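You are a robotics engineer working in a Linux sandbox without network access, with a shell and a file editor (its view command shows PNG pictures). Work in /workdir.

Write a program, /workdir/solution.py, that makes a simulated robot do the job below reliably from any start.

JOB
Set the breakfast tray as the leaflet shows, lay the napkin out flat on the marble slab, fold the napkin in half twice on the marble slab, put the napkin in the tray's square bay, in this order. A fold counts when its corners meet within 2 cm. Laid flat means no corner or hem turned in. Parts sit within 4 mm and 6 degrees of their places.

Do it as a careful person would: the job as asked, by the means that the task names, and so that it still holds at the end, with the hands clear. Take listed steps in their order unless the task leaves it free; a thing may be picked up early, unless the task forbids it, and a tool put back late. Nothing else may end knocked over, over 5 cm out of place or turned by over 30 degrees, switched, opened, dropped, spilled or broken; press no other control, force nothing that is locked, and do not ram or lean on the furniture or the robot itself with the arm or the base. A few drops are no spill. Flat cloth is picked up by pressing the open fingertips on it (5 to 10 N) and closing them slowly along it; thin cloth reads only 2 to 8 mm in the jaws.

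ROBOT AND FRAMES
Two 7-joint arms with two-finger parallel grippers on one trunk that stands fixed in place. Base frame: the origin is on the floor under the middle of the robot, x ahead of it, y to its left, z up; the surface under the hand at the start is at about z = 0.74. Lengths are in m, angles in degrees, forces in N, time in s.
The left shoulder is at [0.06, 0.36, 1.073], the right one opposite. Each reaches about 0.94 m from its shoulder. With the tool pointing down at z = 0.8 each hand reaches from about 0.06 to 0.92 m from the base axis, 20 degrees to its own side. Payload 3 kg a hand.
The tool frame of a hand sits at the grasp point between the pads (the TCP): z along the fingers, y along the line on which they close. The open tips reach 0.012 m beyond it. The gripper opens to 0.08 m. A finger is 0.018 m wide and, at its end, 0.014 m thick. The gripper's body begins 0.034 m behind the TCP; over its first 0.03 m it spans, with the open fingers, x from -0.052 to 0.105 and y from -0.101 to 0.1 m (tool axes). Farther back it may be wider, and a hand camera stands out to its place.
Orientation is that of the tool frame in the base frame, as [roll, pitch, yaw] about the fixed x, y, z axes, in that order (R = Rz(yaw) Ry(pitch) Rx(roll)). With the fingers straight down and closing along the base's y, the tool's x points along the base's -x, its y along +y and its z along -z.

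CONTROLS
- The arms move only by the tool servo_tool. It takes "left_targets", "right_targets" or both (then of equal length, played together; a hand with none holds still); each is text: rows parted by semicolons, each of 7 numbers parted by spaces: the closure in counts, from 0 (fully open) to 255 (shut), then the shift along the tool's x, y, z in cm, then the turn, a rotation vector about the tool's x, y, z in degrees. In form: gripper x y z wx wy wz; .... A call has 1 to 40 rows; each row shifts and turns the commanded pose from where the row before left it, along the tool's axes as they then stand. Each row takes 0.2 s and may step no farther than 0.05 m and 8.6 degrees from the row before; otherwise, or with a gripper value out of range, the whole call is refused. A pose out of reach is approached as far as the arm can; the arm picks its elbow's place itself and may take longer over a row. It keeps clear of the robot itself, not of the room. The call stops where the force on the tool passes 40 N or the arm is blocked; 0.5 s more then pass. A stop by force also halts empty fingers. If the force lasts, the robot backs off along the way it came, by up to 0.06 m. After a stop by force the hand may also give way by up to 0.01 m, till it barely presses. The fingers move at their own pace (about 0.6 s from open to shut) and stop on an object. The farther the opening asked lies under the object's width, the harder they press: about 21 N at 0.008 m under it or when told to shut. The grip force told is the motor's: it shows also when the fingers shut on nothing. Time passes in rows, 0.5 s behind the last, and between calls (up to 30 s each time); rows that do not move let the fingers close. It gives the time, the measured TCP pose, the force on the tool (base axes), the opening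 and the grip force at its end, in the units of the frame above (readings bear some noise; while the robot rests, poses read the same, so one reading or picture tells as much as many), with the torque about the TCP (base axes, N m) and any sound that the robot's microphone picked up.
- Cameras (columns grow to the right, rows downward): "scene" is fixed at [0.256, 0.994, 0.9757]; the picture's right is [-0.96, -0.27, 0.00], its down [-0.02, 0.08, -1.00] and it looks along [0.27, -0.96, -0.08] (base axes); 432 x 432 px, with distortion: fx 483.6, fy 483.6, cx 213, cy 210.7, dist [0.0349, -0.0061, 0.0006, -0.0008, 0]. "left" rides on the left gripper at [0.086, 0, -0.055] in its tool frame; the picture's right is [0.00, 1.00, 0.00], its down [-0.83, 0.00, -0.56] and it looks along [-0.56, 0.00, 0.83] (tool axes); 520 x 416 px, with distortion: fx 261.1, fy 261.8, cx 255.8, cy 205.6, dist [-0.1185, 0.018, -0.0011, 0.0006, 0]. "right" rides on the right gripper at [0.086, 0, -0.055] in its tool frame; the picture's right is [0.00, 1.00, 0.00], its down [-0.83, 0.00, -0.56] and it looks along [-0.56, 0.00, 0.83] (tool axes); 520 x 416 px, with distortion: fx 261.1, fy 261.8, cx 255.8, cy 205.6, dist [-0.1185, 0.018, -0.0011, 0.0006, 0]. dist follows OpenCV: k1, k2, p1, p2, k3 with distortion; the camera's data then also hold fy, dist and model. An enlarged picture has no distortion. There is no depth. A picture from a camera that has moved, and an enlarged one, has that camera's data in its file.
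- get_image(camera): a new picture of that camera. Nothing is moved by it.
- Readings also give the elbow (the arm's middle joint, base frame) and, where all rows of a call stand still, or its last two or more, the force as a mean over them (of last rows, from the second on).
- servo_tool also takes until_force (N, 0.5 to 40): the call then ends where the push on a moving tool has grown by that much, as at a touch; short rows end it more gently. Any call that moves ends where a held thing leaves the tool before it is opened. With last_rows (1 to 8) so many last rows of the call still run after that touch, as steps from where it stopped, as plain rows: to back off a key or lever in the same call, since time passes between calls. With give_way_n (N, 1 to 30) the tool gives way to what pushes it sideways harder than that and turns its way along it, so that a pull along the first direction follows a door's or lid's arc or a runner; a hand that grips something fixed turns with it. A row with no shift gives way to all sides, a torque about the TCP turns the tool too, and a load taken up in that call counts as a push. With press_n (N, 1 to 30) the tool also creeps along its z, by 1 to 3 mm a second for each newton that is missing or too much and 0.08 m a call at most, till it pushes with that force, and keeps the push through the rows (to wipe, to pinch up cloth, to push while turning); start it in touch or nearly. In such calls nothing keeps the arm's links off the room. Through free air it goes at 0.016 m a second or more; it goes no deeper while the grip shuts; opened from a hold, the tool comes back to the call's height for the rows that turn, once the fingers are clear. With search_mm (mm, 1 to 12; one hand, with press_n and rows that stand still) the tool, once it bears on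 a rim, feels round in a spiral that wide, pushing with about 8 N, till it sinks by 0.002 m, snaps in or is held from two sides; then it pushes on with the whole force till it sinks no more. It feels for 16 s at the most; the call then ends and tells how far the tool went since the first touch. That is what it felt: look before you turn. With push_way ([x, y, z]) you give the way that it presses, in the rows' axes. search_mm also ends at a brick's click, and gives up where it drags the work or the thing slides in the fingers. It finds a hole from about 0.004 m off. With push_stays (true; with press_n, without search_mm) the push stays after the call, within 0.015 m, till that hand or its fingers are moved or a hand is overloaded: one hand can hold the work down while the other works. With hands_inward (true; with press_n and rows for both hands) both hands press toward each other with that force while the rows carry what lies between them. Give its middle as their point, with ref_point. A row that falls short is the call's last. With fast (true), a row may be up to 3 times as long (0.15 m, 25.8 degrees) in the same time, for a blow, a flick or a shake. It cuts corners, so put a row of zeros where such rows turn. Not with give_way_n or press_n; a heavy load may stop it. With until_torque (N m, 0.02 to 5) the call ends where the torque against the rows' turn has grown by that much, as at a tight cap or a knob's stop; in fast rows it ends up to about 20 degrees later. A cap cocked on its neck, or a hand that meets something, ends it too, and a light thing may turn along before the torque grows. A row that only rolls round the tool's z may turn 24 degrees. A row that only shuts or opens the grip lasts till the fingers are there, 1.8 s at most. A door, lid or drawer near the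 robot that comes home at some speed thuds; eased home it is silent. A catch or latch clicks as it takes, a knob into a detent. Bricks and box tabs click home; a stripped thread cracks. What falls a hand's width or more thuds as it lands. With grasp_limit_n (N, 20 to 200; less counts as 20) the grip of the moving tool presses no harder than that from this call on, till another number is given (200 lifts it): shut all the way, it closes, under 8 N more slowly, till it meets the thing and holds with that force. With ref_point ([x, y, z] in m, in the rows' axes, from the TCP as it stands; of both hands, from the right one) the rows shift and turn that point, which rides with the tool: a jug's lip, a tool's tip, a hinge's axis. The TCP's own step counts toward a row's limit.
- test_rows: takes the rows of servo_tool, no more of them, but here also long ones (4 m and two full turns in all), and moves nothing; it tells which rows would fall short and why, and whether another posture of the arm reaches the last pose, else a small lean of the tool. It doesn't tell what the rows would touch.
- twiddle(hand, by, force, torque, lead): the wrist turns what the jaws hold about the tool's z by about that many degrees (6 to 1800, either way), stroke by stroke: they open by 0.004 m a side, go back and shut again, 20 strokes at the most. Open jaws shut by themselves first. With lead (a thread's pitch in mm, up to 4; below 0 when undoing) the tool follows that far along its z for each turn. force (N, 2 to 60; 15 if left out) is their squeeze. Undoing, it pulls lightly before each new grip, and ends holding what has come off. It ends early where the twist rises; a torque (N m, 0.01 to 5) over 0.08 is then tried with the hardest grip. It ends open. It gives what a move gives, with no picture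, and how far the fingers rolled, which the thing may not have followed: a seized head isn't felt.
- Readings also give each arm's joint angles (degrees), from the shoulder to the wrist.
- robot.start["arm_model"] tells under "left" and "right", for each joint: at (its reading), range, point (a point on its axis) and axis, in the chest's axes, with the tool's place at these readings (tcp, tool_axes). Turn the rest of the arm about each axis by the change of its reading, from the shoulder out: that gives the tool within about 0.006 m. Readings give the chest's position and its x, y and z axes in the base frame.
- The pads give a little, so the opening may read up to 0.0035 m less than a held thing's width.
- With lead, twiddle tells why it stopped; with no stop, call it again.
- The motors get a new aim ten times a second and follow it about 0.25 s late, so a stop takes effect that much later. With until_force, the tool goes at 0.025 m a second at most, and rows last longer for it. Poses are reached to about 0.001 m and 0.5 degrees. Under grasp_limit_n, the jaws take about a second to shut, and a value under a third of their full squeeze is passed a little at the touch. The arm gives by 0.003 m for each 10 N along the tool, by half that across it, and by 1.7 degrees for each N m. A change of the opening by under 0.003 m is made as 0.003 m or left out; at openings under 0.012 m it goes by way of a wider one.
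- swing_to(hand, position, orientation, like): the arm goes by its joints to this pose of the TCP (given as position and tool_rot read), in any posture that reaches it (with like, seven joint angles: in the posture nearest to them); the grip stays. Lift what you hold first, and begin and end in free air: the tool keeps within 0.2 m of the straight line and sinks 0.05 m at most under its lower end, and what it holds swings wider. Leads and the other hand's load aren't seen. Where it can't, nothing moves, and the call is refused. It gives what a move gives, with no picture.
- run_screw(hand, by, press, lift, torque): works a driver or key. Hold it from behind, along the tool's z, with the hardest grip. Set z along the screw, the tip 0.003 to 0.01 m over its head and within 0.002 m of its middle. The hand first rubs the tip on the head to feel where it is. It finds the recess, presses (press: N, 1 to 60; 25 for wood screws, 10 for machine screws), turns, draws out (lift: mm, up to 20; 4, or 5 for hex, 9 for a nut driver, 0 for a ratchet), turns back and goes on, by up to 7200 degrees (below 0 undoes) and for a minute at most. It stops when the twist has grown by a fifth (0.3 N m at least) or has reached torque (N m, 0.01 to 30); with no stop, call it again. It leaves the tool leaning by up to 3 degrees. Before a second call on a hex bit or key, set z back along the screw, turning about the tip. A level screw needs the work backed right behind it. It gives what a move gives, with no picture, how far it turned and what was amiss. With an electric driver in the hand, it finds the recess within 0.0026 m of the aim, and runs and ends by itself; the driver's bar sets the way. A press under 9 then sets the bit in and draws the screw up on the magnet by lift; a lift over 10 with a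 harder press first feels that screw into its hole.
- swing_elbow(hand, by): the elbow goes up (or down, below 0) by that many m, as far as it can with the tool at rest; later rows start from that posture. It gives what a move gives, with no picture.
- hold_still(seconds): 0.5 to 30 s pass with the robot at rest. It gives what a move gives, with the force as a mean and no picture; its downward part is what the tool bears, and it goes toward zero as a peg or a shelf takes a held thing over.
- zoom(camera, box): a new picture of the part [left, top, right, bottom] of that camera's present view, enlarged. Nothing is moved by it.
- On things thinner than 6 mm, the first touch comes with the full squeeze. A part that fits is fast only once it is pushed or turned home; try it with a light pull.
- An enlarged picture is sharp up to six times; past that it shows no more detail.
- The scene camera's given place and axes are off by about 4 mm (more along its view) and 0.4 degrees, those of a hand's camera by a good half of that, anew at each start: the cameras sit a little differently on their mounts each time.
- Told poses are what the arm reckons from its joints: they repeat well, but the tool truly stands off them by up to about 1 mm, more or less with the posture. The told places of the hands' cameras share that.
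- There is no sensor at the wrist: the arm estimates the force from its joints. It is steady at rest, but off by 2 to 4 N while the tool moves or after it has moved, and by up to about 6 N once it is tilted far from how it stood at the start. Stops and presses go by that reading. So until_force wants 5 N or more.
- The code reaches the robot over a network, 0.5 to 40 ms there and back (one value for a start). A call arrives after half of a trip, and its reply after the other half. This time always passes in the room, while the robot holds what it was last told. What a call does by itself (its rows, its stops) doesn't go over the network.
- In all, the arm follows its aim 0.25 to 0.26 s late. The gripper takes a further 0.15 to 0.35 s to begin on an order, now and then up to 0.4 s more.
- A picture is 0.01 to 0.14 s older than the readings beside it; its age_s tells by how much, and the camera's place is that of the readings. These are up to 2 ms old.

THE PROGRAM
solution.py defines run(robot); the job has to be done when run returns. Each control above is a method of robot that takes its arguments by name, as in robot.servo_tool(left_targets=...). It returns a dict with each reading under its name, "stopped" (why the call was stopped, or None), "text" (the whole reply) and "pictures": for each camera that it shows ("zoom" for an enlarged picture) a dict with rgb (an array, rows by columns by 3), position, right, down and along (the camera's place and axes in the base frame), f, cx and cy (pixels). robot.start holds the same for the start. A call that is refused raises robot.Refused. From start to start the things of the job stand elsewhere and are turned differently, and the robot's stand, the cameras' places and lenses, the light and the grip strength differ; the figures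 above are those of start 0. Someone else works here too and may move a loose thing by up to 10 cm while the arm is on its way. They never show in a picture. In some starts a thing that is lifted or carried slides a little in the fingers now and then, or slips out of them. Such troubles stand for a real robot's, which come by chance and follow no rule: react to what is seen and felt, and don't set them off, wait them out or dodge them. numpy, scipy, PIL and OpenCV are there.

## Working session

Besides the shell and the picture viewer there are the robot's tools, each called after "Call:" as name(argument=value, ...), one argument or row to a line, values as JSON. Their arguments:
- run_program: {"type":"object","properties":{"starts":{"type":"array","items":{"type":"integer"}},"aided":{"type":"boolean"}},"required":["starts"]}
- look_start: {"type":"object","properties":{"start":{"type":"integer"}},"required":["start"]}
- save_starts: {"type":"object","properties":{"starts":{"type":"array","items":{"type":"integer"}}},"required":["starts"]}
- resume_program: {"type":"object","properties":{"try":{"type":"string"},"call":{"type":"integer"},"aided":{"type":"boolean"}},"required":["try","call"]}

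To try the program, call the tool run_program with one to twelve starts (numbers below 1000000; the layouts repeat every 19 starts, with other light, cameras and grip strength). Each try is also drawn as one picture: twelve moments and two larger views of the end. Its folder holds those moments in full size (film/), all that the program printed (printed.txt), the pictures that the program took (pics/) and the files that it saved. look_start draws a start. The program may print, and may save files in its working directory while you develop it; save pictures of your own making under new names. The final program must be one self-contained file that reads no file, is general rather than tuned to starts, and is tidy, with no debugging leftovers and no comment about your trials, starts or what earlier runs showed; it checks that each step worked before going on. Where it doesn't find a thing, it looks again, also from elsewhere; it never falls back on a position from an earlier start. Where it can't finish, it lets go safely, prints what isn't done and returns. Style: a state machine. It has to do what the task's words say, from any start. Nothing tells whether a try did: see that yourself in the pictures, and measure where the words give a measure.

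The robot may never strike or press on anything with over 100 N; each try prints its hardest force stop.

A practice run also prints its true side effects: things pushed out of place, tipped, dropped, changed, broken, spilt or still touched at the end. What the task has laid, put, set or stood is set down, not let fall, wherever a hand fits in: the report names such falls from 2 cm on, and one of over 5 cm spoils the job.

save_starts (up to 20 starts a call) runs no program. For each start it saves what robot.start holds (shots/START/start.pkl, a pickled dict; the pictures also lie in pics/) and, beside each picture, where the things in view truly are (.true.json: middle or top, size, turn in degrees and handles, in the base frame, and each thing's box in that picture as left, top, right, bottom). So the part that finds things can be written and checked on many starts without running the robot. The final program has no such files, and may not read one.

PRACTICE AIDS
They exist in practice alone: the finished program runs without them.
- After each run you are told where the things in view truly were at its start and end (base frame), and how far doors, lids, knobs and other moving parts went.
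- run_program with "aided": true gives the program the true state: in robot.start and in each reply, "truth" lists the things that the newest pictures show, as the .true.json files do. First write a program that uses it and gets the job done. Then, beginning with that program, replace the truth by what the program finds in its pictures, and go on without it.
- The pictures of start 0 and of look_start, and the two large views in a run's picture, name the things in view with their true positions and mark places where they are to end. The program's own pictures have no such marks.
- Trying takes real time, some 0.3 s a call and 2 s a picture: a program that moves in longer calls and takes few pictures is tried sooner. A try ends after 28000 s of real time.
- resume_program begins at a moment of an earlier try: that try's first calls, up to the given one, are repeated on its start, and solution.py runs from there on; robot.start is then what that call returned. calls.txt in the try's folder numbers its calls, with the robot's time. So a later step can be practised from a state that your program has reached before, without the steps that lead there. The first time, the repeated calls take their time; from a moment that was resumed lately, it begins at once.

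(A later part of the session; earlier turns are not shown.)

```bash
cd /workdir; cat src/10_base.py src/25_outlines.py
```

```text
"""Sets the breakfast tray, lays the napkin flat, folds it twice and puts it in the tray's bay."""
import collections
import contextlib
import copy
import enum
import itertools

import cv2
import numpy as np
from scipy import ndimage, optimize
from scipy.spatial.transform import Rotation

TABLE = 0.74
UP = np.array([0.0, 0.0, 1.0])
HANDS = ("left", "right")
SIDE = {"left": 1, "right": -1}
OTHER = {"left": "right", "right": "left"}
SHOULDER = {"left": np.array([0.06, 0.36]), "right": np.array([0.06, -0.36])}
WRIST_RANGE = {"left": (-195, 105), "right": (-105, 195)}
OPEN = 0.08
TIP = 0.012
CAMERA_AT = np.array([0.0855, 0.0, -0.054])
CAMERA_PITCH = 34.0


class Trouble(Exception):
    """A step did not work out."""


# ---------------------------------------------------------------- geometry

def unit(degrees):
    a = np.radians(degrees)
    return np.stack([np.cos(a), np.sin(a)], -1)


def bearing(v):
    v = np.asarray(v)
    return np.degrees(np.arctan2(v[..., 1], v[..., 0]))


def wrap(degrees, period=360.0):
    return (degrees + period / 2) % period - period / 2


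def norm(v):
    return np.linalg.norm(v, axis=-1)


def lift(xy, z):
    xy = np.asarray(xy, float)[..., :2]
    return np.concatenate([xy, np.broadcast_to(z, xy.shape[:-1])[..., None]], -1)


def to_world(frame, points):
    """Points given in a planar frame (x, y, heading) as points of the base frame."""
    points = np.array(points, float)
    points[..., :2] = frame[:2] + points[..., :1] * unit(frame[2]) + points[..., 1:2] * unit(frame[2] + 90)
    return points


def to_frame(frame, points):
    points = np.array(points, float)
    d = points[..., :2] - frame[:2]
    points[..., :2] = np.stack([d @ unit(frame[2]), d @ unit(frame[2] + 90)], -1)
    return points


def turned(v, about, degrees):
    return Rotation.from_rotvec(np.multiply(about, degrees), degrees=True).apply(v)


def pose(xy, z, yaw, pitch=0.0, lean=(0.0, 0.0)):
    """A tool pose as (x, y, z, yaw, tilt about x, tilt about y).

    Yaw is the way the camera faces. Pitch tilts the wrist that way, about the closing line; lean tilts it
    toward a direction of the base frame, by the vector's length in degrees.
    """
    toward = pitch * unit(yaw) + lean
    return np.array([xy[0], xy[1], z, yaw, -toward[1], toward[0]], float)


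def shifted(p, dx=0.0, dy=0.0, dz=0.0):
    return p + [dx, dy, dz, 0, 0, 0]


def at_height(p, z):
    return shifted(p, dz=z - p[2])


def axes(p):
    tilt = Rotation.from_rotvec([p[4], p[5], 0], degrees=True)
    return (tilt * Rotation.from_euler("z", p[3], degrees=True)).as_matrix() @ np.diag([-1.0, 1.0, -1.0])


def pose_from(position, rot, near_yaw):
    matrix = Rotation.from_euler("xyz", rot, degrees=True).as_matrix()
    up = -matrix[:, 2]
    axis = np.cross([0, 0, 1], up)
    tilt = axis / max(norm(axis), 1e-9) * np.arccos(np.clip(up[2], -1, 1))
    yaw = bearing(-(Rotation.from_rotvec(-tilt).as_matrix() @ matrix)[:, 0])
    return np.array([*position, near_yaw + wrap(yaw - near_yaw), *np.degrees(tilt[:2])])


def viewpoint(target, distance, yaw, slant=0.0):
    """The pose whose camera looks at a table point from that far, slanted from straight down."""
    p = pose((0, 0), 0, yaw, CAMERA_PITCH - slant)
    back = np.array([*(-np.sin(np.radians(slant)) * unit(yaw)), np.cos(np.radians(slant))])
    p[:3] = lift(target, TABLE) + distance * back - axes(p) @ CAMERA_AT
    return p


def wrist_allows(hand, p):
    low, high = WRIST_RANGE[hand]
    return low <= p[3] - bearing(p[:2] - SHOULDER[hand]) <= high


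# ---------------------------------------------------------------- pictures

def box_points(x, y, z):
    return np.array([[a, b, c] for a in x for b in y for c in z])


class View:
    """A picture of a hand camera with its place, corrected by that camera's calibration.

    Its tones are the logs of red over green and of green over blue, both zero on marble, and of the brightness.
    """

    def __init__(self, picture, tool, opening, correction, white):
        self.rgb, self.white = picture["rgb"], white
        self.size = np.array(self.rgb.shape[1::-1])
        self.focal = np.array([picture["f"], picture.get("fy", picture["f"])])
        self.middle = np.array([picture["cx"], picture["cy"]])
        self.dist = np.array(picture.get("dist", np.zeros(5)), float)
        self.told_position = np.array(picture["position"], float)
        self.told_axes = np.array([picture["right"], picture["down"], picture["along"]], float).T
        self.tool, self.opening, self.floor = tool, opening, 0.0
        self.correct(correction)
        self.free = self._unhidden()
        log = np.log(cv2.GaussianBlur(self.rgb.astype(np.float32), (0, 0), 0.9) + 8)
        red, green, blue = np.moveaxis(log, -1, 0)
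        self.tones = np.float32(np.stack([red - green - white[0], green - blue - white[1], log.mean(-1)], -1))

    def correct(self, correction):
        """Applies a shift and a turn of the camera on its mount, and a shift in the base frame."""
        self.correction = correction
        self.position = self.told_position + self.told_axes @ correction[:3] + correction[6:]
        self.axes = self.told_axes @ Rotation.from_rotvec(correction[3:6]).as_matrix()

    def project(self, points):
        d = np.float32((np.asarray(points) - self.position) @ self.axes)
        depth = np.maximum(d[..., 2], 1e-3)
        x, y = np.clip(d[..., 0] / depth, -2, 2), np.clip(d[..., 1] / depth, -2, 2)
        k1, k2, p1, p2, _ = self.dist.tolist()
        r2 = x * x + y * y
        k = 1 + k1 * r2 + k2 * r2 * r2
        bent = [x * k + 2 * p1 * x * y + p2 * (r2 + 2 * x * x), y * k + p1 * (r2 + 2 * y * y) + 2 * p2 * x * y]
        return np.stack(bent, -1) * self.focal + self.middle

    def ground(self, pixels, z=TABLE):
        """Where the rays of these pixels meet the level z."""
        flat = ((np.asarray(pixels, float) - self.middle) / self.focal).reshape(-1, 1, 2)
        rays = lift(cv2.undistortPoints(flat, np.eye(3), self.dist)[:, 0], 1.0) @ self.axes.T
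        return (self.position + rays * ((z - self.position[2]) / rays[:, 2:]))[:, :2]

    def _unhidden(self):
        """The pixels that the hand's own fingers and body leave free."""
        free = np.ones(self.rgb.shape[:2], np.uint8)
        gap = self.opening / 2
        blocks = [box_points((-0.03, 0.022), (y, y + 0.04), (-0.04, -0.032)) for y in np.arange(-0.1, 0.09, 0.04)]
        for s in (-1, 1):
            pad = box_points((-0.011, 0.011), (s * (gap - 0.002), s * (gap + 0.016)), (-0.009, 0.014))
            root = box_points((-0.012, 0.012), (s * (gap + 0.004), s * (gap + 0.028)), (-0.04, -0.026))
            blocks += [pad, np.vstack([pad[::2], root])]
        for block in blocks:
            self._hide(free, self.tool[:3] + block @ axes(self.tool).T)
        free[[0, -1]] = free[:, [0, -1]] = 0
        return free

    def _hide(self, free, points):
        cv2.fillConvexPoly(free, cv2.convexHull(np.round(self.project(points)).astype(np.int32)), 0)

    def behind(self, bodies, floor=0.0):
        """The same view without what lies under the floor, or what these bodies, each given by its points, cover."""
        view = copy.copy(self)
        view.free, view.floor = self.free.copy(), floor
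        for points in bodies:
            self._hide(view.free, points)
        return view

    def sample(self, image, pixels, border=cv2.BORDER_REPLICATE):
        flat = np.asarray(pixels, np.float32).reshape(-1, 2)
        padded = np.pad(flat, ((0, -len(flat) % 512), (0, 0))).reshape(-1, 512, 2)
        values = cv2.remap(image, padded, None, cv2.INTER_LINEAR, borderMode=border)
        return values.reshape(-1, *image.shape[2:])[:len(flat)].reshape(*pixels.shape[:-1], *image.shape[2:])

    def sees(self, pixels):
        return self.sample(self.free, pixels, cv2.BORDER_CONSTANT) > 0

    def tones_at(self, points):
        """The tones at these points, and which of the points are in sight."""
        pixels = self.project(points)
        return self.sample(self.tones, pixels), self.sees(pixels) & (points[..., 2] > self.floor)

    def contrast(self, points, normals, reach, sharp=False):
        """How plainly an edge shows across each point, from 0 to 1, and which of the points are in sight.

        With sharp, what goes on changing outside the edge, as in soft shade or in print, does not count.
        """
        weights = np.float32([2.5, 2.0, 1.0])
        (inner, seen), (outer, seen_too) = (self.tones_at(points + s * reach * normals) for s in (-1, 1))
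        step = norm((inner - outer) * weights)
        noise = norm((self.tones_at(points + 3 * reach * normals)[0] - outer) * weights) if sharp else 0.0
        return (step - noise) / (step + noise + 0.15), seen & seen_too


def make_grid(low, high, step):
    x, y = (np.arange(a, b + step / 2, step) for a, b in zip(low, high))
    return np.stack(np.meshgrid(x, y, indexing="ij"), -1)


# ---------------------------------------------------------------- the arms

FELL_SHORT = "it fell short"


def counts(opening):
    return int(round(np.clip(255 * (1 - opening / OPEN), 0, 255)))


class Arms:
    """Moves the hands to poses of the base frame and takes their pictures."""

    def __init__(self, robot):
        self.robot = robot
        self.reading = robot.start
        self.aim = {hand: np.zeros(6) for hand in HANDS}
        self.aim = {hand: self.measured(hand) for hand in HANDS}
        self.closure = {hand: counts(self.opening(hand)) for hand in HANDS}
        self.correction = {hand: np.zeros(9) for hand in HANDS}
        self.white = {hand: np.array([0.11, 0.12]) for hand in HANDS}
        self.lens = {}

    def measured(self, hand):
        return pose_from(self.reading[hand + "_position"], self.reading[hand + "_tool_rot"], self.aim[hand][3])

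    def opening(self, hand):
        return self.reading[hand + "_grip_width"]

    def force(self, hand):
        return np.array(self.reading.get(hand + "_mean force", self.reading[hand + "_force"]))

    def _track(self, paths, step, turn):
        """The poses, row by row, that take each hand through its waypoints in step with the other."""
        tracks = {hand: [self.aim[hand]] for hand in paths}
        for goals in zip(*paths.values()):
            spans = [goal - track[-1] for goal, track in zip(goals, tracks.values())]
            n = max(max(norm(s[:3]) / step, np.hypot(s[3], norm(s[4:])) * 1.15 / turn) for s in spans)
            n = max(1, int(np.ceil(n - 1e-6)))
            for span, track in zip(spans, tracks.values()):
                start = track[-1]
                track += [start + span * (i + 1) / n for i in range(n)]
        return tracks

    def _rows(self, hand, track, closure=None):
        """The rows of a track, in the course of which the fingers go evenly to the closure, if one is given."""
        rows = []
        closures = np.linspace(self.closure[hand], self.closure[hand] if closure is None else closure, len(track))
        for a, b, fingers in zip(track, track[1:], closures[1:]):
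            shift = axes(a).T @ (b[:3] - a[:3]) * 100
            turn = Rotation.from_matrix(axes(a).T @ axes(b)).as_rotvec(degrees=True)
            rows.append(f"{fingers:.0f} " + " ".join(f"{v:.4f}" for v in (*shift, *turn)))
        return rows

    def _servo(self, rows, **options):
        self.reading = self.robot.servo_tool(**{h + "_targets": ";".join(r) for h, r in rows.items()}, **options)
        if "40 N" in (self.reading["stopped"] or ""): print("HARD", self.reading["clock"], options, self.reading["stopped"][:150])  #dev
        return self.reading["stopped"]

    def move_both(self, paths, step=0.045, turn=8.4, settle=0, **options):
        """Runs the waypoints of one hand or both. Tells why the move ended early, or None."""
        tracks = self._track(paths, step, turn)
        tracks = {hand: track + [track[-1]] * settle for hand, track in tracks.items()}
        for first in range(0, len(next(iter(tracks.values()))) - 1, 40):
            part = {hand: track[first:first + 41] for hand, track in tracks.items()}
            stopped = self._servo({hand: self._rows(hand, track) for hand, track in part.items()}, **options)
            for hand, track in part.items():
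                self.aim[hand] = track[-1]
                miss = self.measured(hand) - track[-1]
                if stopped or norm(miss[:3]) > 0.003 or norm(miss[3:]) > 1.5:
                    self.aim[hand] = self.measured(hand)
                if not stopped and (norm(miss[:3]) > 0.012 or norm(miss[3:]) > 5):
                    stopped = FELL_SHORT
                    print("SHORT", hand, miss, track[-1], [l for l in self.reading["text"].split("\n") if "reach" in l or hand + "_joint" in l])  #dev
            if stopped:
                return stopped
        return None

    def move(self, hand, *waypoints, **options):
        return self.move_both({hand: waypoints}, **options)

    def twist(self, hand):
        """How far the upper arm or the forearm is rolled out of the arm's upright plane."""
        return np.abs(self.reading[hand + "_joint angles"])[[2, 4]].max()

    def raise_elbow(self, hand):
        if self.twist(hand) > 25:
            print("  elbow", hand, self.reading[hand + "_joint angles"], self.reading["clock"], end=" ")  #dev
            with contextlib.suppress(self.robot.Refused):
                self.reading = self.robot.swing_elbow(hand=hand, by=0.2)
            print("->", self.reading[hand + "_joint angles"], self.reading["clock"], np.round((self.measured(hand) - self.aim[hand]) * [1000, 1000, 1000, 1, 1, 1], 1))  #dev

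    def swing(self, hand, goal, roll=0.0):
        """Goes to the goal by the joints, into the posture with the elbow upright and the forearm rolled that far."""
        rot = Rotation.from_matrix(axes(goal)).as_euler("xyz", degrees=True)
        s, aside = SIDE[hand], float(bearing(goal[:2] - SHOULDER[hand]))
        like = [-s * aside, 0, 0, 145, roll, 40, s * (float(goal[3]) - aside) - roll]
        try:
            self.reading = self.robot.swing_to(hand=hand, position=goal[:3].tolist(), orientation=rot.tolist(), like=like)
        except self.robot.Refused as refusal:
            raise Trouble(f"the {hand} arm finds no way back") from refusal
        self.aim[hand] = goal.copy()
        self.aim[hand] = self.measured(hand)
        print("  SWING", hand, self.aim[hand], self.reading[hand + "_joint angles"])  #dev

    def home_in(self, hand, goal, tolerance=0.0006):
        """Takes out what a free hand's measured pose still lacks of the goal."""
        for _ in range(3):
            miss = goal - self.measured(hand)
            if norm(miss[:3]) < tolerance and norm(miss[3:]) < 0.6:
                break
            if self.move(hand, self.aim[hand] + miss, settle=1):
                return
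        self.aim[hand] = goal.copy()

    def reaches(self, paths):
        """Whether the arms can follow these waypoints from where they are."""
        if not all(wrist_allows(hand, p) for hand, path in paths.items() for p in path):
            return False
        tracks = self._track(paths, 0.15, 30)
        rows = {hand + "_targets": ";".join(self._rows(hand, track)) for hand, track in tracks.items()}
        try:
            return "fall short" not in self.robot.test_rows(**rows)["text"]
        except self.robot.Refused:
            return False

    def set_opening(self, hand, opening):
        """The opening that the next move goes to."""
        self.closure[hand] = counts(opening)

    def grip(self, hands, *openings, **options):
        """Takes the fingers of these hands through the openings while the arms stand still."""
        for hand in hands:
            self.set_opening(hand, openings[-1])
        return self._servo({hand: [f"{counts(w)} 0 0 0 0 0 0" for w in openings] for hand in hands}, **options)

    def move_fingers(self, goals, opening, steps, **options):
        """Takes the fingers evenly to that opening while their hands move to the goals."""
        rows = {hand: self._rows(hand, np.linspace(self.aim[hand], goal, steps + 1), counts(opening))
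                for hand, goal in goals.items()}
        for hand, goal in goals.items():
            self.set_opening(hand, opening)
            rows[hand] += self._rows(hand, [goal] * 3)
        stopped = self._servo(rows, **options)
        for hand, goal in goals.items():
            self.aim[hand] = self.measured(hand) if stopped or options else goal
        return stopped

    def look(self, hand):
        picture = self.robot.get_image(camera=hand)["pictures"][hand]
        return View(picture, self.measured(hand), self.opening(hand), self.correction[hand], self.white[hand])

    def zoom(self, hand, points):
        """An enlarged picture that takes in these points, as far as the camera sees them."""
        whole = self.lens.get(hand) or self.look(hand)
        self.lens[hand] = whole
        tool = self.measured(hand)
        in_tool = (np.reshape(points, (-1, 3)) - tool[:3]) @ axes(tool)
        pixels = whole.project(whole.tool[:3] + in_tool @ axes(whole.tool).T)
        low, high = np.clip(pixels.min(0), 0, whole.size), np.clip(pixels.max(0), 0, whole.size)
        span = whole.size * np.clip(np.max((high - low) / whole.size), 0.17, 1.0)
        corner = np.clip((low + high - span) / 2, 0, whole.size - span)
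        box = [int(v) for v in (*corner, *(corner + span))]
        picture = self.robot.zoom(camera=hand, box=box)["pictures"]["zoom"]
        return View(picture, tool, self.opening(hand), self.correction[hand], self.white[hand])

# ---------------------------------------------------------------- finding the slab, the tray and the leaflet

SLAB = np.array([0.41, 0.45])
TRAY = np.array([0.356, 0.222])
DECK, TRAY_FLOOR = 0.7575, 0.747
BAY, BAY_SIDE = np.array([-0.067, 0.0]), 0.206
WELLS = {"egg cup": (0.1228, 0.0, 0.0225), "honey pot": (0.1388, 0.072, 0.0235), "beaker": (0.1388, -0.072, 0.0245),
         "salt shaker": (0.0668, 0.07, 0.0165), "butter pot": (0.0628, 0.0, 0.0185),
         "pepper shaker": (0.0668, -0.07, 0.0165)}
LEAFLET_WIDTH, LEAFLET_DEPTH, LEAFLET_FACE = 0.42, 0.193, 0.3
LEAFLET_RISE = np.array([0.4695, 0.0, 0.883])
BROWNER, PALER, DARKER = (1.5, 3.0, 0.0), (-4.0, -4.0, 0.0), (0.0, 0.0, -3.5)


def line_edges(corners, change, gap, closed=False):
    """Rows of point, outward normal and inward change of tone, along corners that run anticlockwise."""
    corners = np.array(corners, float)
    rows = []
    for a, b in zip(corners, np.roll(corners, -1, 0) if closed else corners[1:]):
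        n = max(2, int(norm(b - a) / gap))
        for share in (np.arange(n) + 0.5) / n:
            rows.append([*(a + share * (b - a)), 0, *unit(bearing(b - a) - 90), 0, *change])
    return np.reshape(rows, (-1, 3, 3))


def rectangle(middle, size):
    return np.add(middle, np.multiply([(-1, -1), (1, -1), (1, 1), (-1, 1)], size) / 2)


def on_level(edges, z):
    return edges + [[0, 0, z], [0, 0, 0], [0, 0, 0]]


def slab_edges():
    far_right, far_left = rectangle((0, 0), SLAB)[1:3] * [0.6, 1]
    near_right, near_left = rectangle((0, 0), SLAB)[[0, 3]]
    return on_level(line_edges([far_left, near_left, near_right, far_right], PALER, 0.015), TABLE)


def tray_edges(gap, filled=()):
    edges = [line_edges(rectangle((0, 0), TRAY - [0.008, 0]), BROWNER, 3 * gap, closed=True),
             line_edges(rectangle(BAY, BAY_SIDE), DARKER, 2 * gap, closed=True)]
    edges[0] = edges[0][np.abs(edges[0][:, 0, 0]) < 0.16]
    for name, (x, y, r) in WELLS.items():
        if name not in filled:
            ring = unit(np.linspace(0, 360, int(2 * np.pi * r / gap), endpoint=False))
            edges.append(np.stack([lift([x, y] + r * ring, 0), lift(ring, 0), lift(0 * ring, DARKER[2])], 1))
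    return on_level(np.concatenate(edges), DECK)


def leaflet_edges():
    """The card's sides and the two brown trays that are printed on it, from the middle of its foot."""
    half = LEAFLET_WIDTH / 2
    edges = np.concatenate([
        line_edges([(0.01, -half), (0.2, -half)], np.negative(DARKER), 0.012),
        line_edges([(0.2, half), (0.01, half)], np.negative(DARKER), 0.012),
        line_edges(rectangle((0.0685, -0.125), (0.104, 0.064)), BROWNER, 0.012, closed=True),
        line_edges([(0.125, 0.0375), (0.0375, 0.0905), (0.016, 0.0095), (0.1065, -0.039)], BROWNER, 0.012)])
    edges[:, :2] = edges[:, :2, :1] * LEAFLET_RISE + edges[:, :2] * [0, 1, 0]
    return on_level(edges, TABLE)


def outline_score(views, edges, frames, reach):
    """How well the edges, at each of these planar frames, agree with the views, and whether enough of them show."""
    ahead, left = (lift(unit(frames[:, 2] + turn), 0) for turn in (0, 90))
    turned = edges[None, :, :2] @ np.stack([ahead, left, np.broadcast_to(UP, ahead.shape)], 1)[:, None]
    points, normals = turned[:, :, 0] + lift(frames, 0)[:, None], turned[:, :, 1]
    total = count = 0
    for view in views:
        (inner, seen), (outer, seen_too) = (view.tones_at(points + s * reach * normals) for s in (-1, 1))
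        total += np.sum(np.tanh(np.sum((inner - outer) * edges[:, 2], -1)) * (seen & seen_too), 1)
        count += np.sum(seen & seen_too, 1)
    enough = min(0.4 * len(edges), 60)
    return total / np.maximum(count, enough), np.minimum(count / enough, 1)


def frames_around(frame, spans, steps):
    ranges = [np.arange(-round(span / step), round(span / step) + 1) * step for span, step in zip(spans, steps)]
    return frame + np.stack(np.meshgrid(*ranges), -1).reshape(-1, 3)


def fit_outline(views, edges, frame, shift, turn, finest=0.001):
    """The planar frame, within that shift and turn of the given one, that suits the views best, and its score."""
    step = min(0.008, shift / 3)
    frames = frames_around(frame, (shift, shift, turn), (step, step, 400 * step))
    while True:
        reach = max(0.8 * step, 0.0007)
        scores = np.concatenate([outline_score(views, edges, frames[i:i + 2000], reach)[0]
                                 for i in range(0, len(frames), 2000)])
        frame = frames[scores.argmax()]
        if step <= finest:
            return frame, outline_score(views, edges, frame[None], 0.0015)[0][0]
        step /= 2.2
        steps = np.array([step, step, 400 * step])
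        frames = frames_around(frame, 3 * steps, steps)
```

```bash
cd /workdir; cat src/40_room.py src/60_cloth.py
```

```text
# ---------------------------------------------------------------- the room and the way through it

def box_skin(x, y, z, gap=0.011):
    ticks = [np.linspace(*side, int(abs(side[1] - side[0]) / gap) + 2) for side in (x, y, z)]
    points = np.stack(np.meshgrid(*ticks, indexing="ij"), -1)
    inner = np.zeros(points.shape[:3], bool)
    inner[1:-1, 1:-1, 1:-1] = True
    return points[~inner]


PALM = np.concatenate([box_skin((-0.027, 0.027), (-0.102, 0.102), (-0.065, -0.034), 0.008),
                       box_skin((-0.033, 0.033), (-0.102, 0.102), (-0.11, -0.065)),
                       box_skin((-0.053, -0.027), (-0.018, 0.018), (-0.085, -0.046), 0.008),
                       box_skin((0.075, 0.112), (-0.015, 0.015), (-0.09, -0.05), 0.008),
                       box_skin((0.03, 0.075), (-0.006, 0.006), (-0.1, -0.068)),
                       box_skin((-0.055, 0.055), (-0.095, 0.095), (-0.16, -0.11), 0.02),
                       box_skin((-0.06, 0.06), (-0.06, 0.06), (-0.28, -0.16), 0.02)])


def hand_points(opening):
    """The skin of a hand in its tool frame."""
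    finger = np.concatenate([box_skin((-0.009, 0.009), (0, 0.015), (-0.01, TIP), 0.008),
                             box_skin((-0.011, 0.011), (0, 0.022), (-0.023, -0.01), 0.008),
                             box_skin((-0.012, 0.012), (0, 0.028), (-0.034, -0.023), 0.008)]) + [0, opening / 2, 0]
    return np.concatenate([PALM, finger, finger * [1, -1, 1]])


def arm_strain(hand, p):
    """Zero where the arm is at ease in this pose; it grows as the arm is stretched or folded, to 1 at its limit."""
    stretch = norm(p[:3] - 0.21 * axes(p)[:, 2] - lift(SHOULDER[hand], 1.073))
    folded = norm(p[:2] - 0.3 * axes(p)[:2, 2] - SHOULDER[hand])
    return max((stretch - 0.72) / 0.08, (0.38 - folded) / 0.13, 0.0)


class Room:
    """Where the things stand, and the heights that a hand has to stay above."""

    CELL = 0.0025
    LOW, HIGH = np.array([0.1, -0.9]), np.array([1.15, 0.9])
    MARGINS = (0.003, 0.006, 0.01, 0.015, 0.022)
    WALL = 0.393

    def __init__(self):
        self.slab = self.tray = self.leaflet = None
        self.parts = {}
        self.napkin, self.napkin_height = np.zeros((0, 2)), 0.055
        self.busy_hand = np.zeros((0, 3))
        self.grid = make_grid(self.LOW, self.HIGH, self.CELL)
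        self.relief = {}

    def on_slab(self, x=0.0, y=0.0):
        return to_world(self.slab, [x, y])

    def cells(self, points):
        index = np.round((points[..., :2] - self.LOW) / self.CELL).astype(int)
        return tuple(np.clip(index[..., i], 0, self.grid.shape[i] - 1) for i in (0, 1))

    def under_leaflet(self, points, margin=0.0):
        x, y = np.moveaxis(to_frame(self.leaflet, points[..., :2]), -1, 0)
        return (x > -margin) & (x < LEAFLET_DEPTH + margin) & (np.abs(y) < LEAFLET_WIDTH / 2 + margin)

    def chart(self, without=()):
        """Draws the heights anew, leaving out the named things."""
        top = np.full(self.grid.shape[:2], TABLE, np.float32)

        def raise_to(where, z):
            np.maximum(top, np.where(where, z, 0), out=top)

        x, y = np.moveaxis(to_frame(self.slab, self.grid), -1, 0)
        beside = (y > 0.475) | (y < -0.49)
        raise_to(beside & (x > -0.2), TABLE + 0.075)
        raise_to(beside & (x > 0.1), np.minimum(TABLE + (x - 0.1) * 1.88, 1.01))
        x, y = np.moveaxis(to_frame(self.leaflet, self.grid), -1, 0)
        raise_to(self.under_leaflet(self.grid), TABLE + np.minimum(x / LEAFLET_RISE[0], LEAFLET_FACE) * LEAFLET_RISE[2])
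        x, y = np.abs(np.moveaxis(to_frame(self.tray, self.grid), -1, 0))
        on_tray = (x < TRAY[0] / 2) & (y < TRAY[1] / 2)
        in_bay = np.abs(to_frame(self.tray, self.grid) - BAY).max(-1) < BAY_SIDE / 2
        raise_to(on_tray, np.where(in_bay, TRAY_FLOOR, DECK))
        raise_to(on_tray & (x > TRAY[0] / 2 - 0.01) & (y < 0.042), 0.773)
        if "napkin" not in without:
            cloth = np.zeros(top.shape, np.uint8)
            cloth[self.cells(self.napkin)] = 1
            raise_to(cv2.dilate(cloth, np.ones((3, 3))) > 0, TABLE + self.napkin_height)
        hand = np.zeros_like(top)
        np.maximum.at(hand, self.cells(self.busy_hand), self.busy_hand[:, 2])
        raise_to(True, cv2.morphologyEx(hand, cv2.MORPH_CLOSE, np.ones((9, 9))))
        for name, (foot, axis) in self.parts.items():
            if name not in without:
                shape = SHAPES[name]
                along = np.linspace(0, shape.height, 12)
                for h, r in zip(along, shape.radius_at(along)):
                    centre = foot + axis * h
                    patch = tuple(slice(max(i - 13, 0), i + 14) for i in self.cells(centre))
                    disc = norm(self.grid[patch] - centre[:2]) < r + 0.001
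                    top[patch] = np.maximum(top[patch], disc * (centre[2] + r * norm(axis[:2])))
        for margin in self.MARGINS:
            size = 2 * round(margin / self.CELL) + 1
            self.relief[margin] = cv2.dilate(top, cv2.getStructuringElement(cv2.MORPH_ELLIPSE, (size, size)))

    def headroom(self, p, skin, margin):
        """How far a hand's skin at this pose is above whatever lies within that margin of it."""
        points = p[:3] + skin @ axes(p).T
        return np.min(points[:, 2] - self.relief[margin][self.cells(points)])

    def off_wall(self, p, skin):
        return self.slab[0] + self.WALL - p[0] - np.max(skin @ axes(p)[0])

    def clearance(self, p, skin):
        """The widest of the margins that the hand keeps at this pose."""
        return next((m for m in self.MARGINS[::-1]
                     if self.off_wall(p, skin) > m and self.headroom(p, skin, m) > min(m, 0.004)), 0.0)

    def routes(self, start, goal, skin, floor):
        """Ways from one pose to another that skim over everything, the lowest and shortest first."""
        middle = (start + goal) / 2
        vias = [[]] + [[np.append(self.on_slab(x, y), middle[2:])] for x in (-0.17, -0.08, 0.0, 0.08)
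                       for y in to_frame(self.slab, middle[:2])[1] + np.array([-0.1, 0.0, 0.1])]
        vias += [[np.append(middle[:2], start[2:])], [np.append(middle[:2], goal[2:])]]
        found = []
        for via in vias:
            track = [start]
            for a, b in zip([start, *via], [*via, goal]):
                n = int(max(norm((b - a)[:2]) / 0.023, norm((b - a)[3:]) / 7)) + 1
                track += list(np.linspace(a, b, n + 1)[1:])
            track = np.array(track)
            gaps = [self.off_wall(p, skin) for p in track]
            if min(gaps) < min(0.015, gaps[0], gaps[-1]) - 0.001:
                continue
            need = np.array([p[2] - self.headroom(p, skin, 0.022) + 0.011 for p in track])
            need = ndimage.maximum_filter1d(np.maximum(need, floor), 3)
            run = np.append(0, np.cumsum(norm(np.diff(track[:, :2], axis=0)) + 1e-4))
            need[[0, -1]] = np.maximum(need[[0, -1]], [start[2], goal[2]])
            track[:, 2] = np.max(need - 0.8 * np.abs(run - run[:, None]), 1)
            if floor > TABLE + 0.11:
                track[:, 2] = np.maximum(track[:, 2], np.linspace(start[2], goal[2], len(track)))
            cost = np.sum(track[:, 2] - floor + 0.012)
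            found.append((cost, [track[0], *track, track[-1], goal] if track[0, 2] > start[2] + 0.004 else [*track[1:], goal]))
        return [path for _, path in sorted(found, key=lambda item: item[0])]


class Cell:
    """The arms in the room: moves that keep clear of things, and looks at them."""

    CRUISE = TABLE + 0.13

    def __init__(self, robot):
        self.arms, self.room = Arms(robot), Room()

    @staticmethod
    def parking(hand):
        return pose((0.42, 0.56 * SIDE[hand]), 1.07, 0)

    def travel(self, hand, goal, skin=None, floor=CRUISE, first_try=True):
        """Takes a hand to the goal over everything charted. False where the arm has no way there."""
        arms = self.arms
        if not wrist_allows(hand, goal):
            return False
        if skin is None:
            skin = hand_points(max(arms.opening(hand), OPEN * (1 - arms.closure[hand] / 255)))
        for path in self.room.routes(arms.aim[hand], goal, skin, floor)[:4]:
            stride, highest = max(3, len(path) // 10), np.argmax([p[2] for p in path])
            if arms.reaches({hand: path[highest % stride:-1:stride] + [goal]}):
                stopped = arms.move(hand, *path, step=0.03, settle=2)
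                if stopped and not (stopped == FELL_SHORT and first_try):
                    raise Trouble(f"the {hand} hand was stopped on its way ({stopped})")
                arms.raise_elbow(hand)
                return not stopped or self.travel(hand, goal, skin, floor, first_try=False)
        return False

    def park(self, hand):
        """Takes the hand out of the way and the arm to its usual posture."""
        arms, goal = self.arms, self.parking(hand)
        if norm((arms.aim[hand] - goal)[:3]) > 0.02:
            self.room.chart()
            if not self.travel(hand, goal):
                x, y, z, yaw = arms.aim[hand][:4]
                arms.move(hand, at_height(arms.aim[hand], max(z, TABLE + 0.1)), pose((max(x, 0.4), y), 1.05, yaw))
                arms.swing(hand, goal)
            elif arms.twist(hand) > 30:
                arms.swing(hand, goal)

    @contextlib.contextmanager
    def keeping_off(self, hand):
        """Charts that hand for as long as the other one works beside it."""
        p = self.arms.aim[hand]
        self.room.busy_hand = p[:3] + hand_points(0) @ axes(p).T
        self.room.chart()
        try:
            yield
        finally:
            self.room.busy_hand = np.zeros((0, 3))
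            self.room.chart()

    def view(self, hand, target, distance, yaw, slant):
        """A picture of the target from about that direction, or None where the arm cannot get there."""
        self.park(OTHER[hand])
        self.arms.set_opening(hand, OPEN)
        for nearer, flatter, turn in ((1, 0, 0), (1, 12, 0), (0.85, 20, 0), (0.85, 12, 25), (0.85, 12, -25)):
            p = viewpoint(target, distance * nearer, yaw + turn, slant + flatter)
            if self.room.clearance(p, hand_points(OPEN)) > 0.02 and self.travel(hand, p):
                return self.arms.look(hand)
        return None

    def views(self, hand, *spots):
        """Pictures of slab places, each given as x, y, distance, yaw and slant."""
        views = [self.view(hand, self.room.on_slab(x, y), *way) for x, y, *way in spots]
        return [view for view in views if view]
# ---------------------------------------------------------------- finding the napkin

NAPKIN = 0.32
CHECK, BAND, FIRST_BAND = 0.0333, 0.0148, 0.002
CLOTH = TABLE + 0.002
DEEP_SHADE = 1.25
KINDS = ((0, 0), (1, 0), (1, 1), (0, 1))

Corner = collections.namedtuple("Corner", "frame kind score")
Sheet = collections.namedtuple("Sheet", "frame size fill points rim", defaults=(1, None, None))
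End = collections.namedtuple("End", "frame width points dyes")


def gingham(points, kind, blur=0.003):
    """How deeply the napkin is dyed at points given from one of its corners; the kind tells which corner it is."""
    along = np.where(kind, NAPKIN - points, points)
    band = np.clip((BAND / 2 - np.abs(wrap(along - FIRST_BAND, CHECK))) / blur + 0.5, 0, 1)
    inside = np.clip((NAPKIN / 2 - np.abs(along - NAPKIN / 2)) / blur + 0.5, 0, 1)
    return np.float32(band.mean(-1) * inside.prod(-1))


def dye_at(view, points, z=CLOTH):
    """What a view shows at these points: 0 for cream or no cloth, 0.5 for pink, 1 for red; and which are in sight."""
    tones, seen = view.tones_at(lift(points, z))
    return np.float32(np.interp(redness(tones), (0.05, 0.13, 0.35, 0.65), (0, 0.5, 0.5, 1))), seen


def corner_weight(points):
    """How much each point about a corner counts: the cloth by its tip, and more so the bare ground beside it."""
    beyond, within = norm(np.minimum(points, 0)), norm(np.maximum(points, 0))
    ground = (beyond > 0.003) & (beyond < 0.019) & (within < 0.05)
    return np.float32(np.where(ground, 4.0, (beyond <= 0.003) & (within < 0.062)))


def fit_patch(view, points, dyes, weights, frame, shift, turn, z=CLOTH):
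    """The frame near the given one at which the view shows these dyes best, and how well, up to 1."""
    step, swivel = min(0.003, shift / 2), np.degrees(1.3 / norm(points).max())
    frames = frames_around(frame, (shift, shift, turn), (step, step, swivel * step))
    while True:
        forward, left = (unit(frames[:, None, 2] + angle) for angle in (0, 90))
        shown, seen = dye_at(view, frames[:, None, :2] + points[:, :1] * forward + points[:, 1:] * left, z)
        misfit = np.where(seen, (np.minimum(shown, dyes.max()) - dyes) ** 2, 0.04)
        scores = 1 - misfit @ weights / weights.sum() / 0.07
        frame = frames[scores.argmax()]
        if step < 0.0006:
            return frame, scores.max()
        step /= 2.5
        steps = np.array([step, step, swivel * step])
        frames = frames_around(frame, 2 * steps, steps)


def fit_corner(view, corner, shift=0.004, turn=8):
    """The corner where the view shows it. One of no kind is just a square end of cloth, of any number of layers."""
    points = make_grid((-0.018, -0.018), (0.068, 0.068), 0.003).reshape(-1, 2)
    points = points[corner_weight(points) > 0]
    weights = corner_weight(points)
    if corner.kind:
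        dyes = gingham(points, corner.kind)
    else:
        dyes = np.float32(0.5 * np.clip(points / 0.003 + 0.5, 0, 1).prod(-1))
        weights = np.where(weights > 1, weights, 0.5)
    frame, score = fit_patch(view, points, dyes, weights, corner.frame, shift, turn)
    return Corner(frame, corner.kind, score)


def layer_shift(view, corner):
    """How far the top layer's corner lies within the outline of a folded napkin, told by the place of its checks.

    Endless where the checks do not run on evenly from there, as where a flap lies on them.
    """
    outline = fit_corner(view, corner._replace(kind=None), 0.012, 6).frame
    tip, face = (make_grid((0.004, 0.004), (side, side), side / 25).reshape(-1, 2) for side in (0.075, 0.135))
    guess = np.append(to_world(outline, (0.0105, 0.0105)), outline[2])
    frame, _ = fit_patch(view, tip, gingham(tip, corner.kind), np.ones(len(tip)), guess, 0.0155, 8, CLOTH + 0.004)
    _, evenness = fit_patch(view, face, gingham(face, corner.kind, 0.005), np.ones(len(face)), frame, 0.004, 4, CLOTH + 0.004)
    print("  even", round(evenness, 2))  #dev
    return to_frame(outline, frame[:2]).max() if evenness > 0.45 else np.inf


def sheet_corner(sheet, far, hand):
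    """The corner of a sheet's rectangle at its far or near end, on that hand's side."""
    signs = np.array([1 if far else -1, SIDE[hand]])
    return Corner(np.append(to_world(sheet.frame, signs * sheet.size / 2), sheet.frame[2] + bearing(-signs) - 45), None, 0)


def find_sheet(view, grid, heading):
    """The ground that the napkin covers, with the rectangle round it, turned nearest to that heading; or None."""
    step = norm(grid[1, 0] - grid[0, 0])
    shown, seen = dye_at(view, grid)
    dyed, light = (shown > 0.25) & seen, view.tones_at(lift(grid, CLOTH))[0][..., 2]
    if dyed.any():
        dyed &= light > np.median(light[dyed]) - DEEP_SHADE
    dyed = cv2.morphologyEx(np.uint8(dyed), cv2.MORPH_OPEN, np.ones((3, 3)))
    reach = round(0.02 / step)
    disc = cv2.getStructuringElement(cv2.MORPH_ELLIPSE, (2 * reach + 1,) * 2)
    labels, count = ndimage.label(cv2.morphologyEx(np.pad(dyed, reach + 1), cv2.MORPH_CLOSE, disc))
    if not count:
        return None
    covered = ndimage.binary_fill_holes(labels == 1 + np.bincount(labels.ravel())[1:].argmax())
    covered = covered[reach + 1:-reach - 1, reach + 1:-reach - 1]
    points = grid[covered]
    if len(points) * step ** 2 < 0.004:
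        return None
    rim = max(cv2.findContours(np.uint8(covered), cv2.RETR_EXTERNAL, cv2.CHAIN_APPROX_NONE)[0], key=len)[::6, 0]
    middle, _, angle = cv2.minAreaRect(np.float32(points))
    frame = np.array([*middle, heading + wrap(angle - heading, 90)])
    size = np.ptp(to_frame(frame, points), axis=0)
    return Sheet(frame, size, len(points) * step ** 2 / np.prod(size + step / 2), points, grid[rim[:, 1], rim[:, 0]])


def end_between(view, left, right, z):
    """The end of the napkin between two places, with the checks behind it, by which it is known again."""
    frame, width = np.append((left + right) / 2, bearing(left - right) - 90), norm(left - right)
    points = make_grid((0.035, -width / 2 - 0.012), (0.115, width / 2 + 0.012), 0.005).reshape(-1, 2)
    return End(frame, width, points, dye_at(view, to_world(frame, points), z)[0])


def follow_end(view, end, z):
    """That end where the view shows it, near where it should be; or None."""
    frame, score = fit_patch(view, end.points, end.dyes, np.ones(len(end.points)), end.frame, 0.012, 5, z)
    print("  follow", (frame - end.frame) * [1000, 1000, 1], round(score, 2))  #dev
    return end._replace(frame=frame) if score > 0.7 else None


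def find_corners(view, low, high):
    """The corners of the napkin that lie open on bare ground within these bounds, the plainest first."""
    grid, around = make_grid(low - 0.072, high + 0.072, 0.002), make_grid((-0.072, -0.072), (0.072, 0.072), 0.002)
    shown, seen = dye_at(view, grid)
    plan = np.float32(np.where(seen, shown, 0.2))
    choices = [(heading, kind) for heading in np.arange(0, 360, 7.5) for kind in KINDS]
    misfits = []
    for heading, kind in choices:
        points = to_frame(np.array([0, 0, heading]), around)
        weights = corner_weight(points)
        misfits.append(cv2.matchTemplate(plan, gingham(points, kind, 0.005), cv2.TM_SQDIFF,
                                         mask=np.sqrt(weights / weights.sum())))
    least, choice = np.min(misfits, 0), np.argmin(misfits, 0)
    corners = []
    for i, j in np.argwhere((least == ndimage.minimum_filter(least, 21)) & (least < 0.04)):
        heading, kind = choices[choice[i, j]]
        corners.append(fit_corner(view, Corner(np.append(grid[i + 36, j + 36], heading), kind, 0)))
    return sorted(corners, key=lambda corner: -corner.score)


def find_grips(view, sheet):
    """The places to take the napkin by: its open corners, and places on its rim, scored by how like a corner they are."""
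    corners = find_corners(view, sheet.points.min(0) - 0.02, sheet.points.max(0) + 0.02)
    grips = [corner for corner in corners if corner.score > 0.9]
    around = [sheet.points[norm(sheet.points - place) < 0.045] for place in sheet.rim]
    usual = np.percentile([len(points) for points in around], 70)
    for place, points in zip(sheet.rim, around):
        likeness = max([0.5] + [c.score - norm(c.frame[:2] - place) for c in corners if norm(c.frame[:2] - place) < 0.03])
        if all(norm(grip.frame[:2] - place) > 0.04 for grip in grips if grip.kind):
            inward = bearing(points.mean(0) - place)
            grips.append(Corner(np.append(place - 0.005 * unit(inward), inward - 45), None,
                                likeness - 0.75 * max(len(points) / usual - 0.6, 0)))
    return sorted(grips, key=lambda grip: -grip.score)
```

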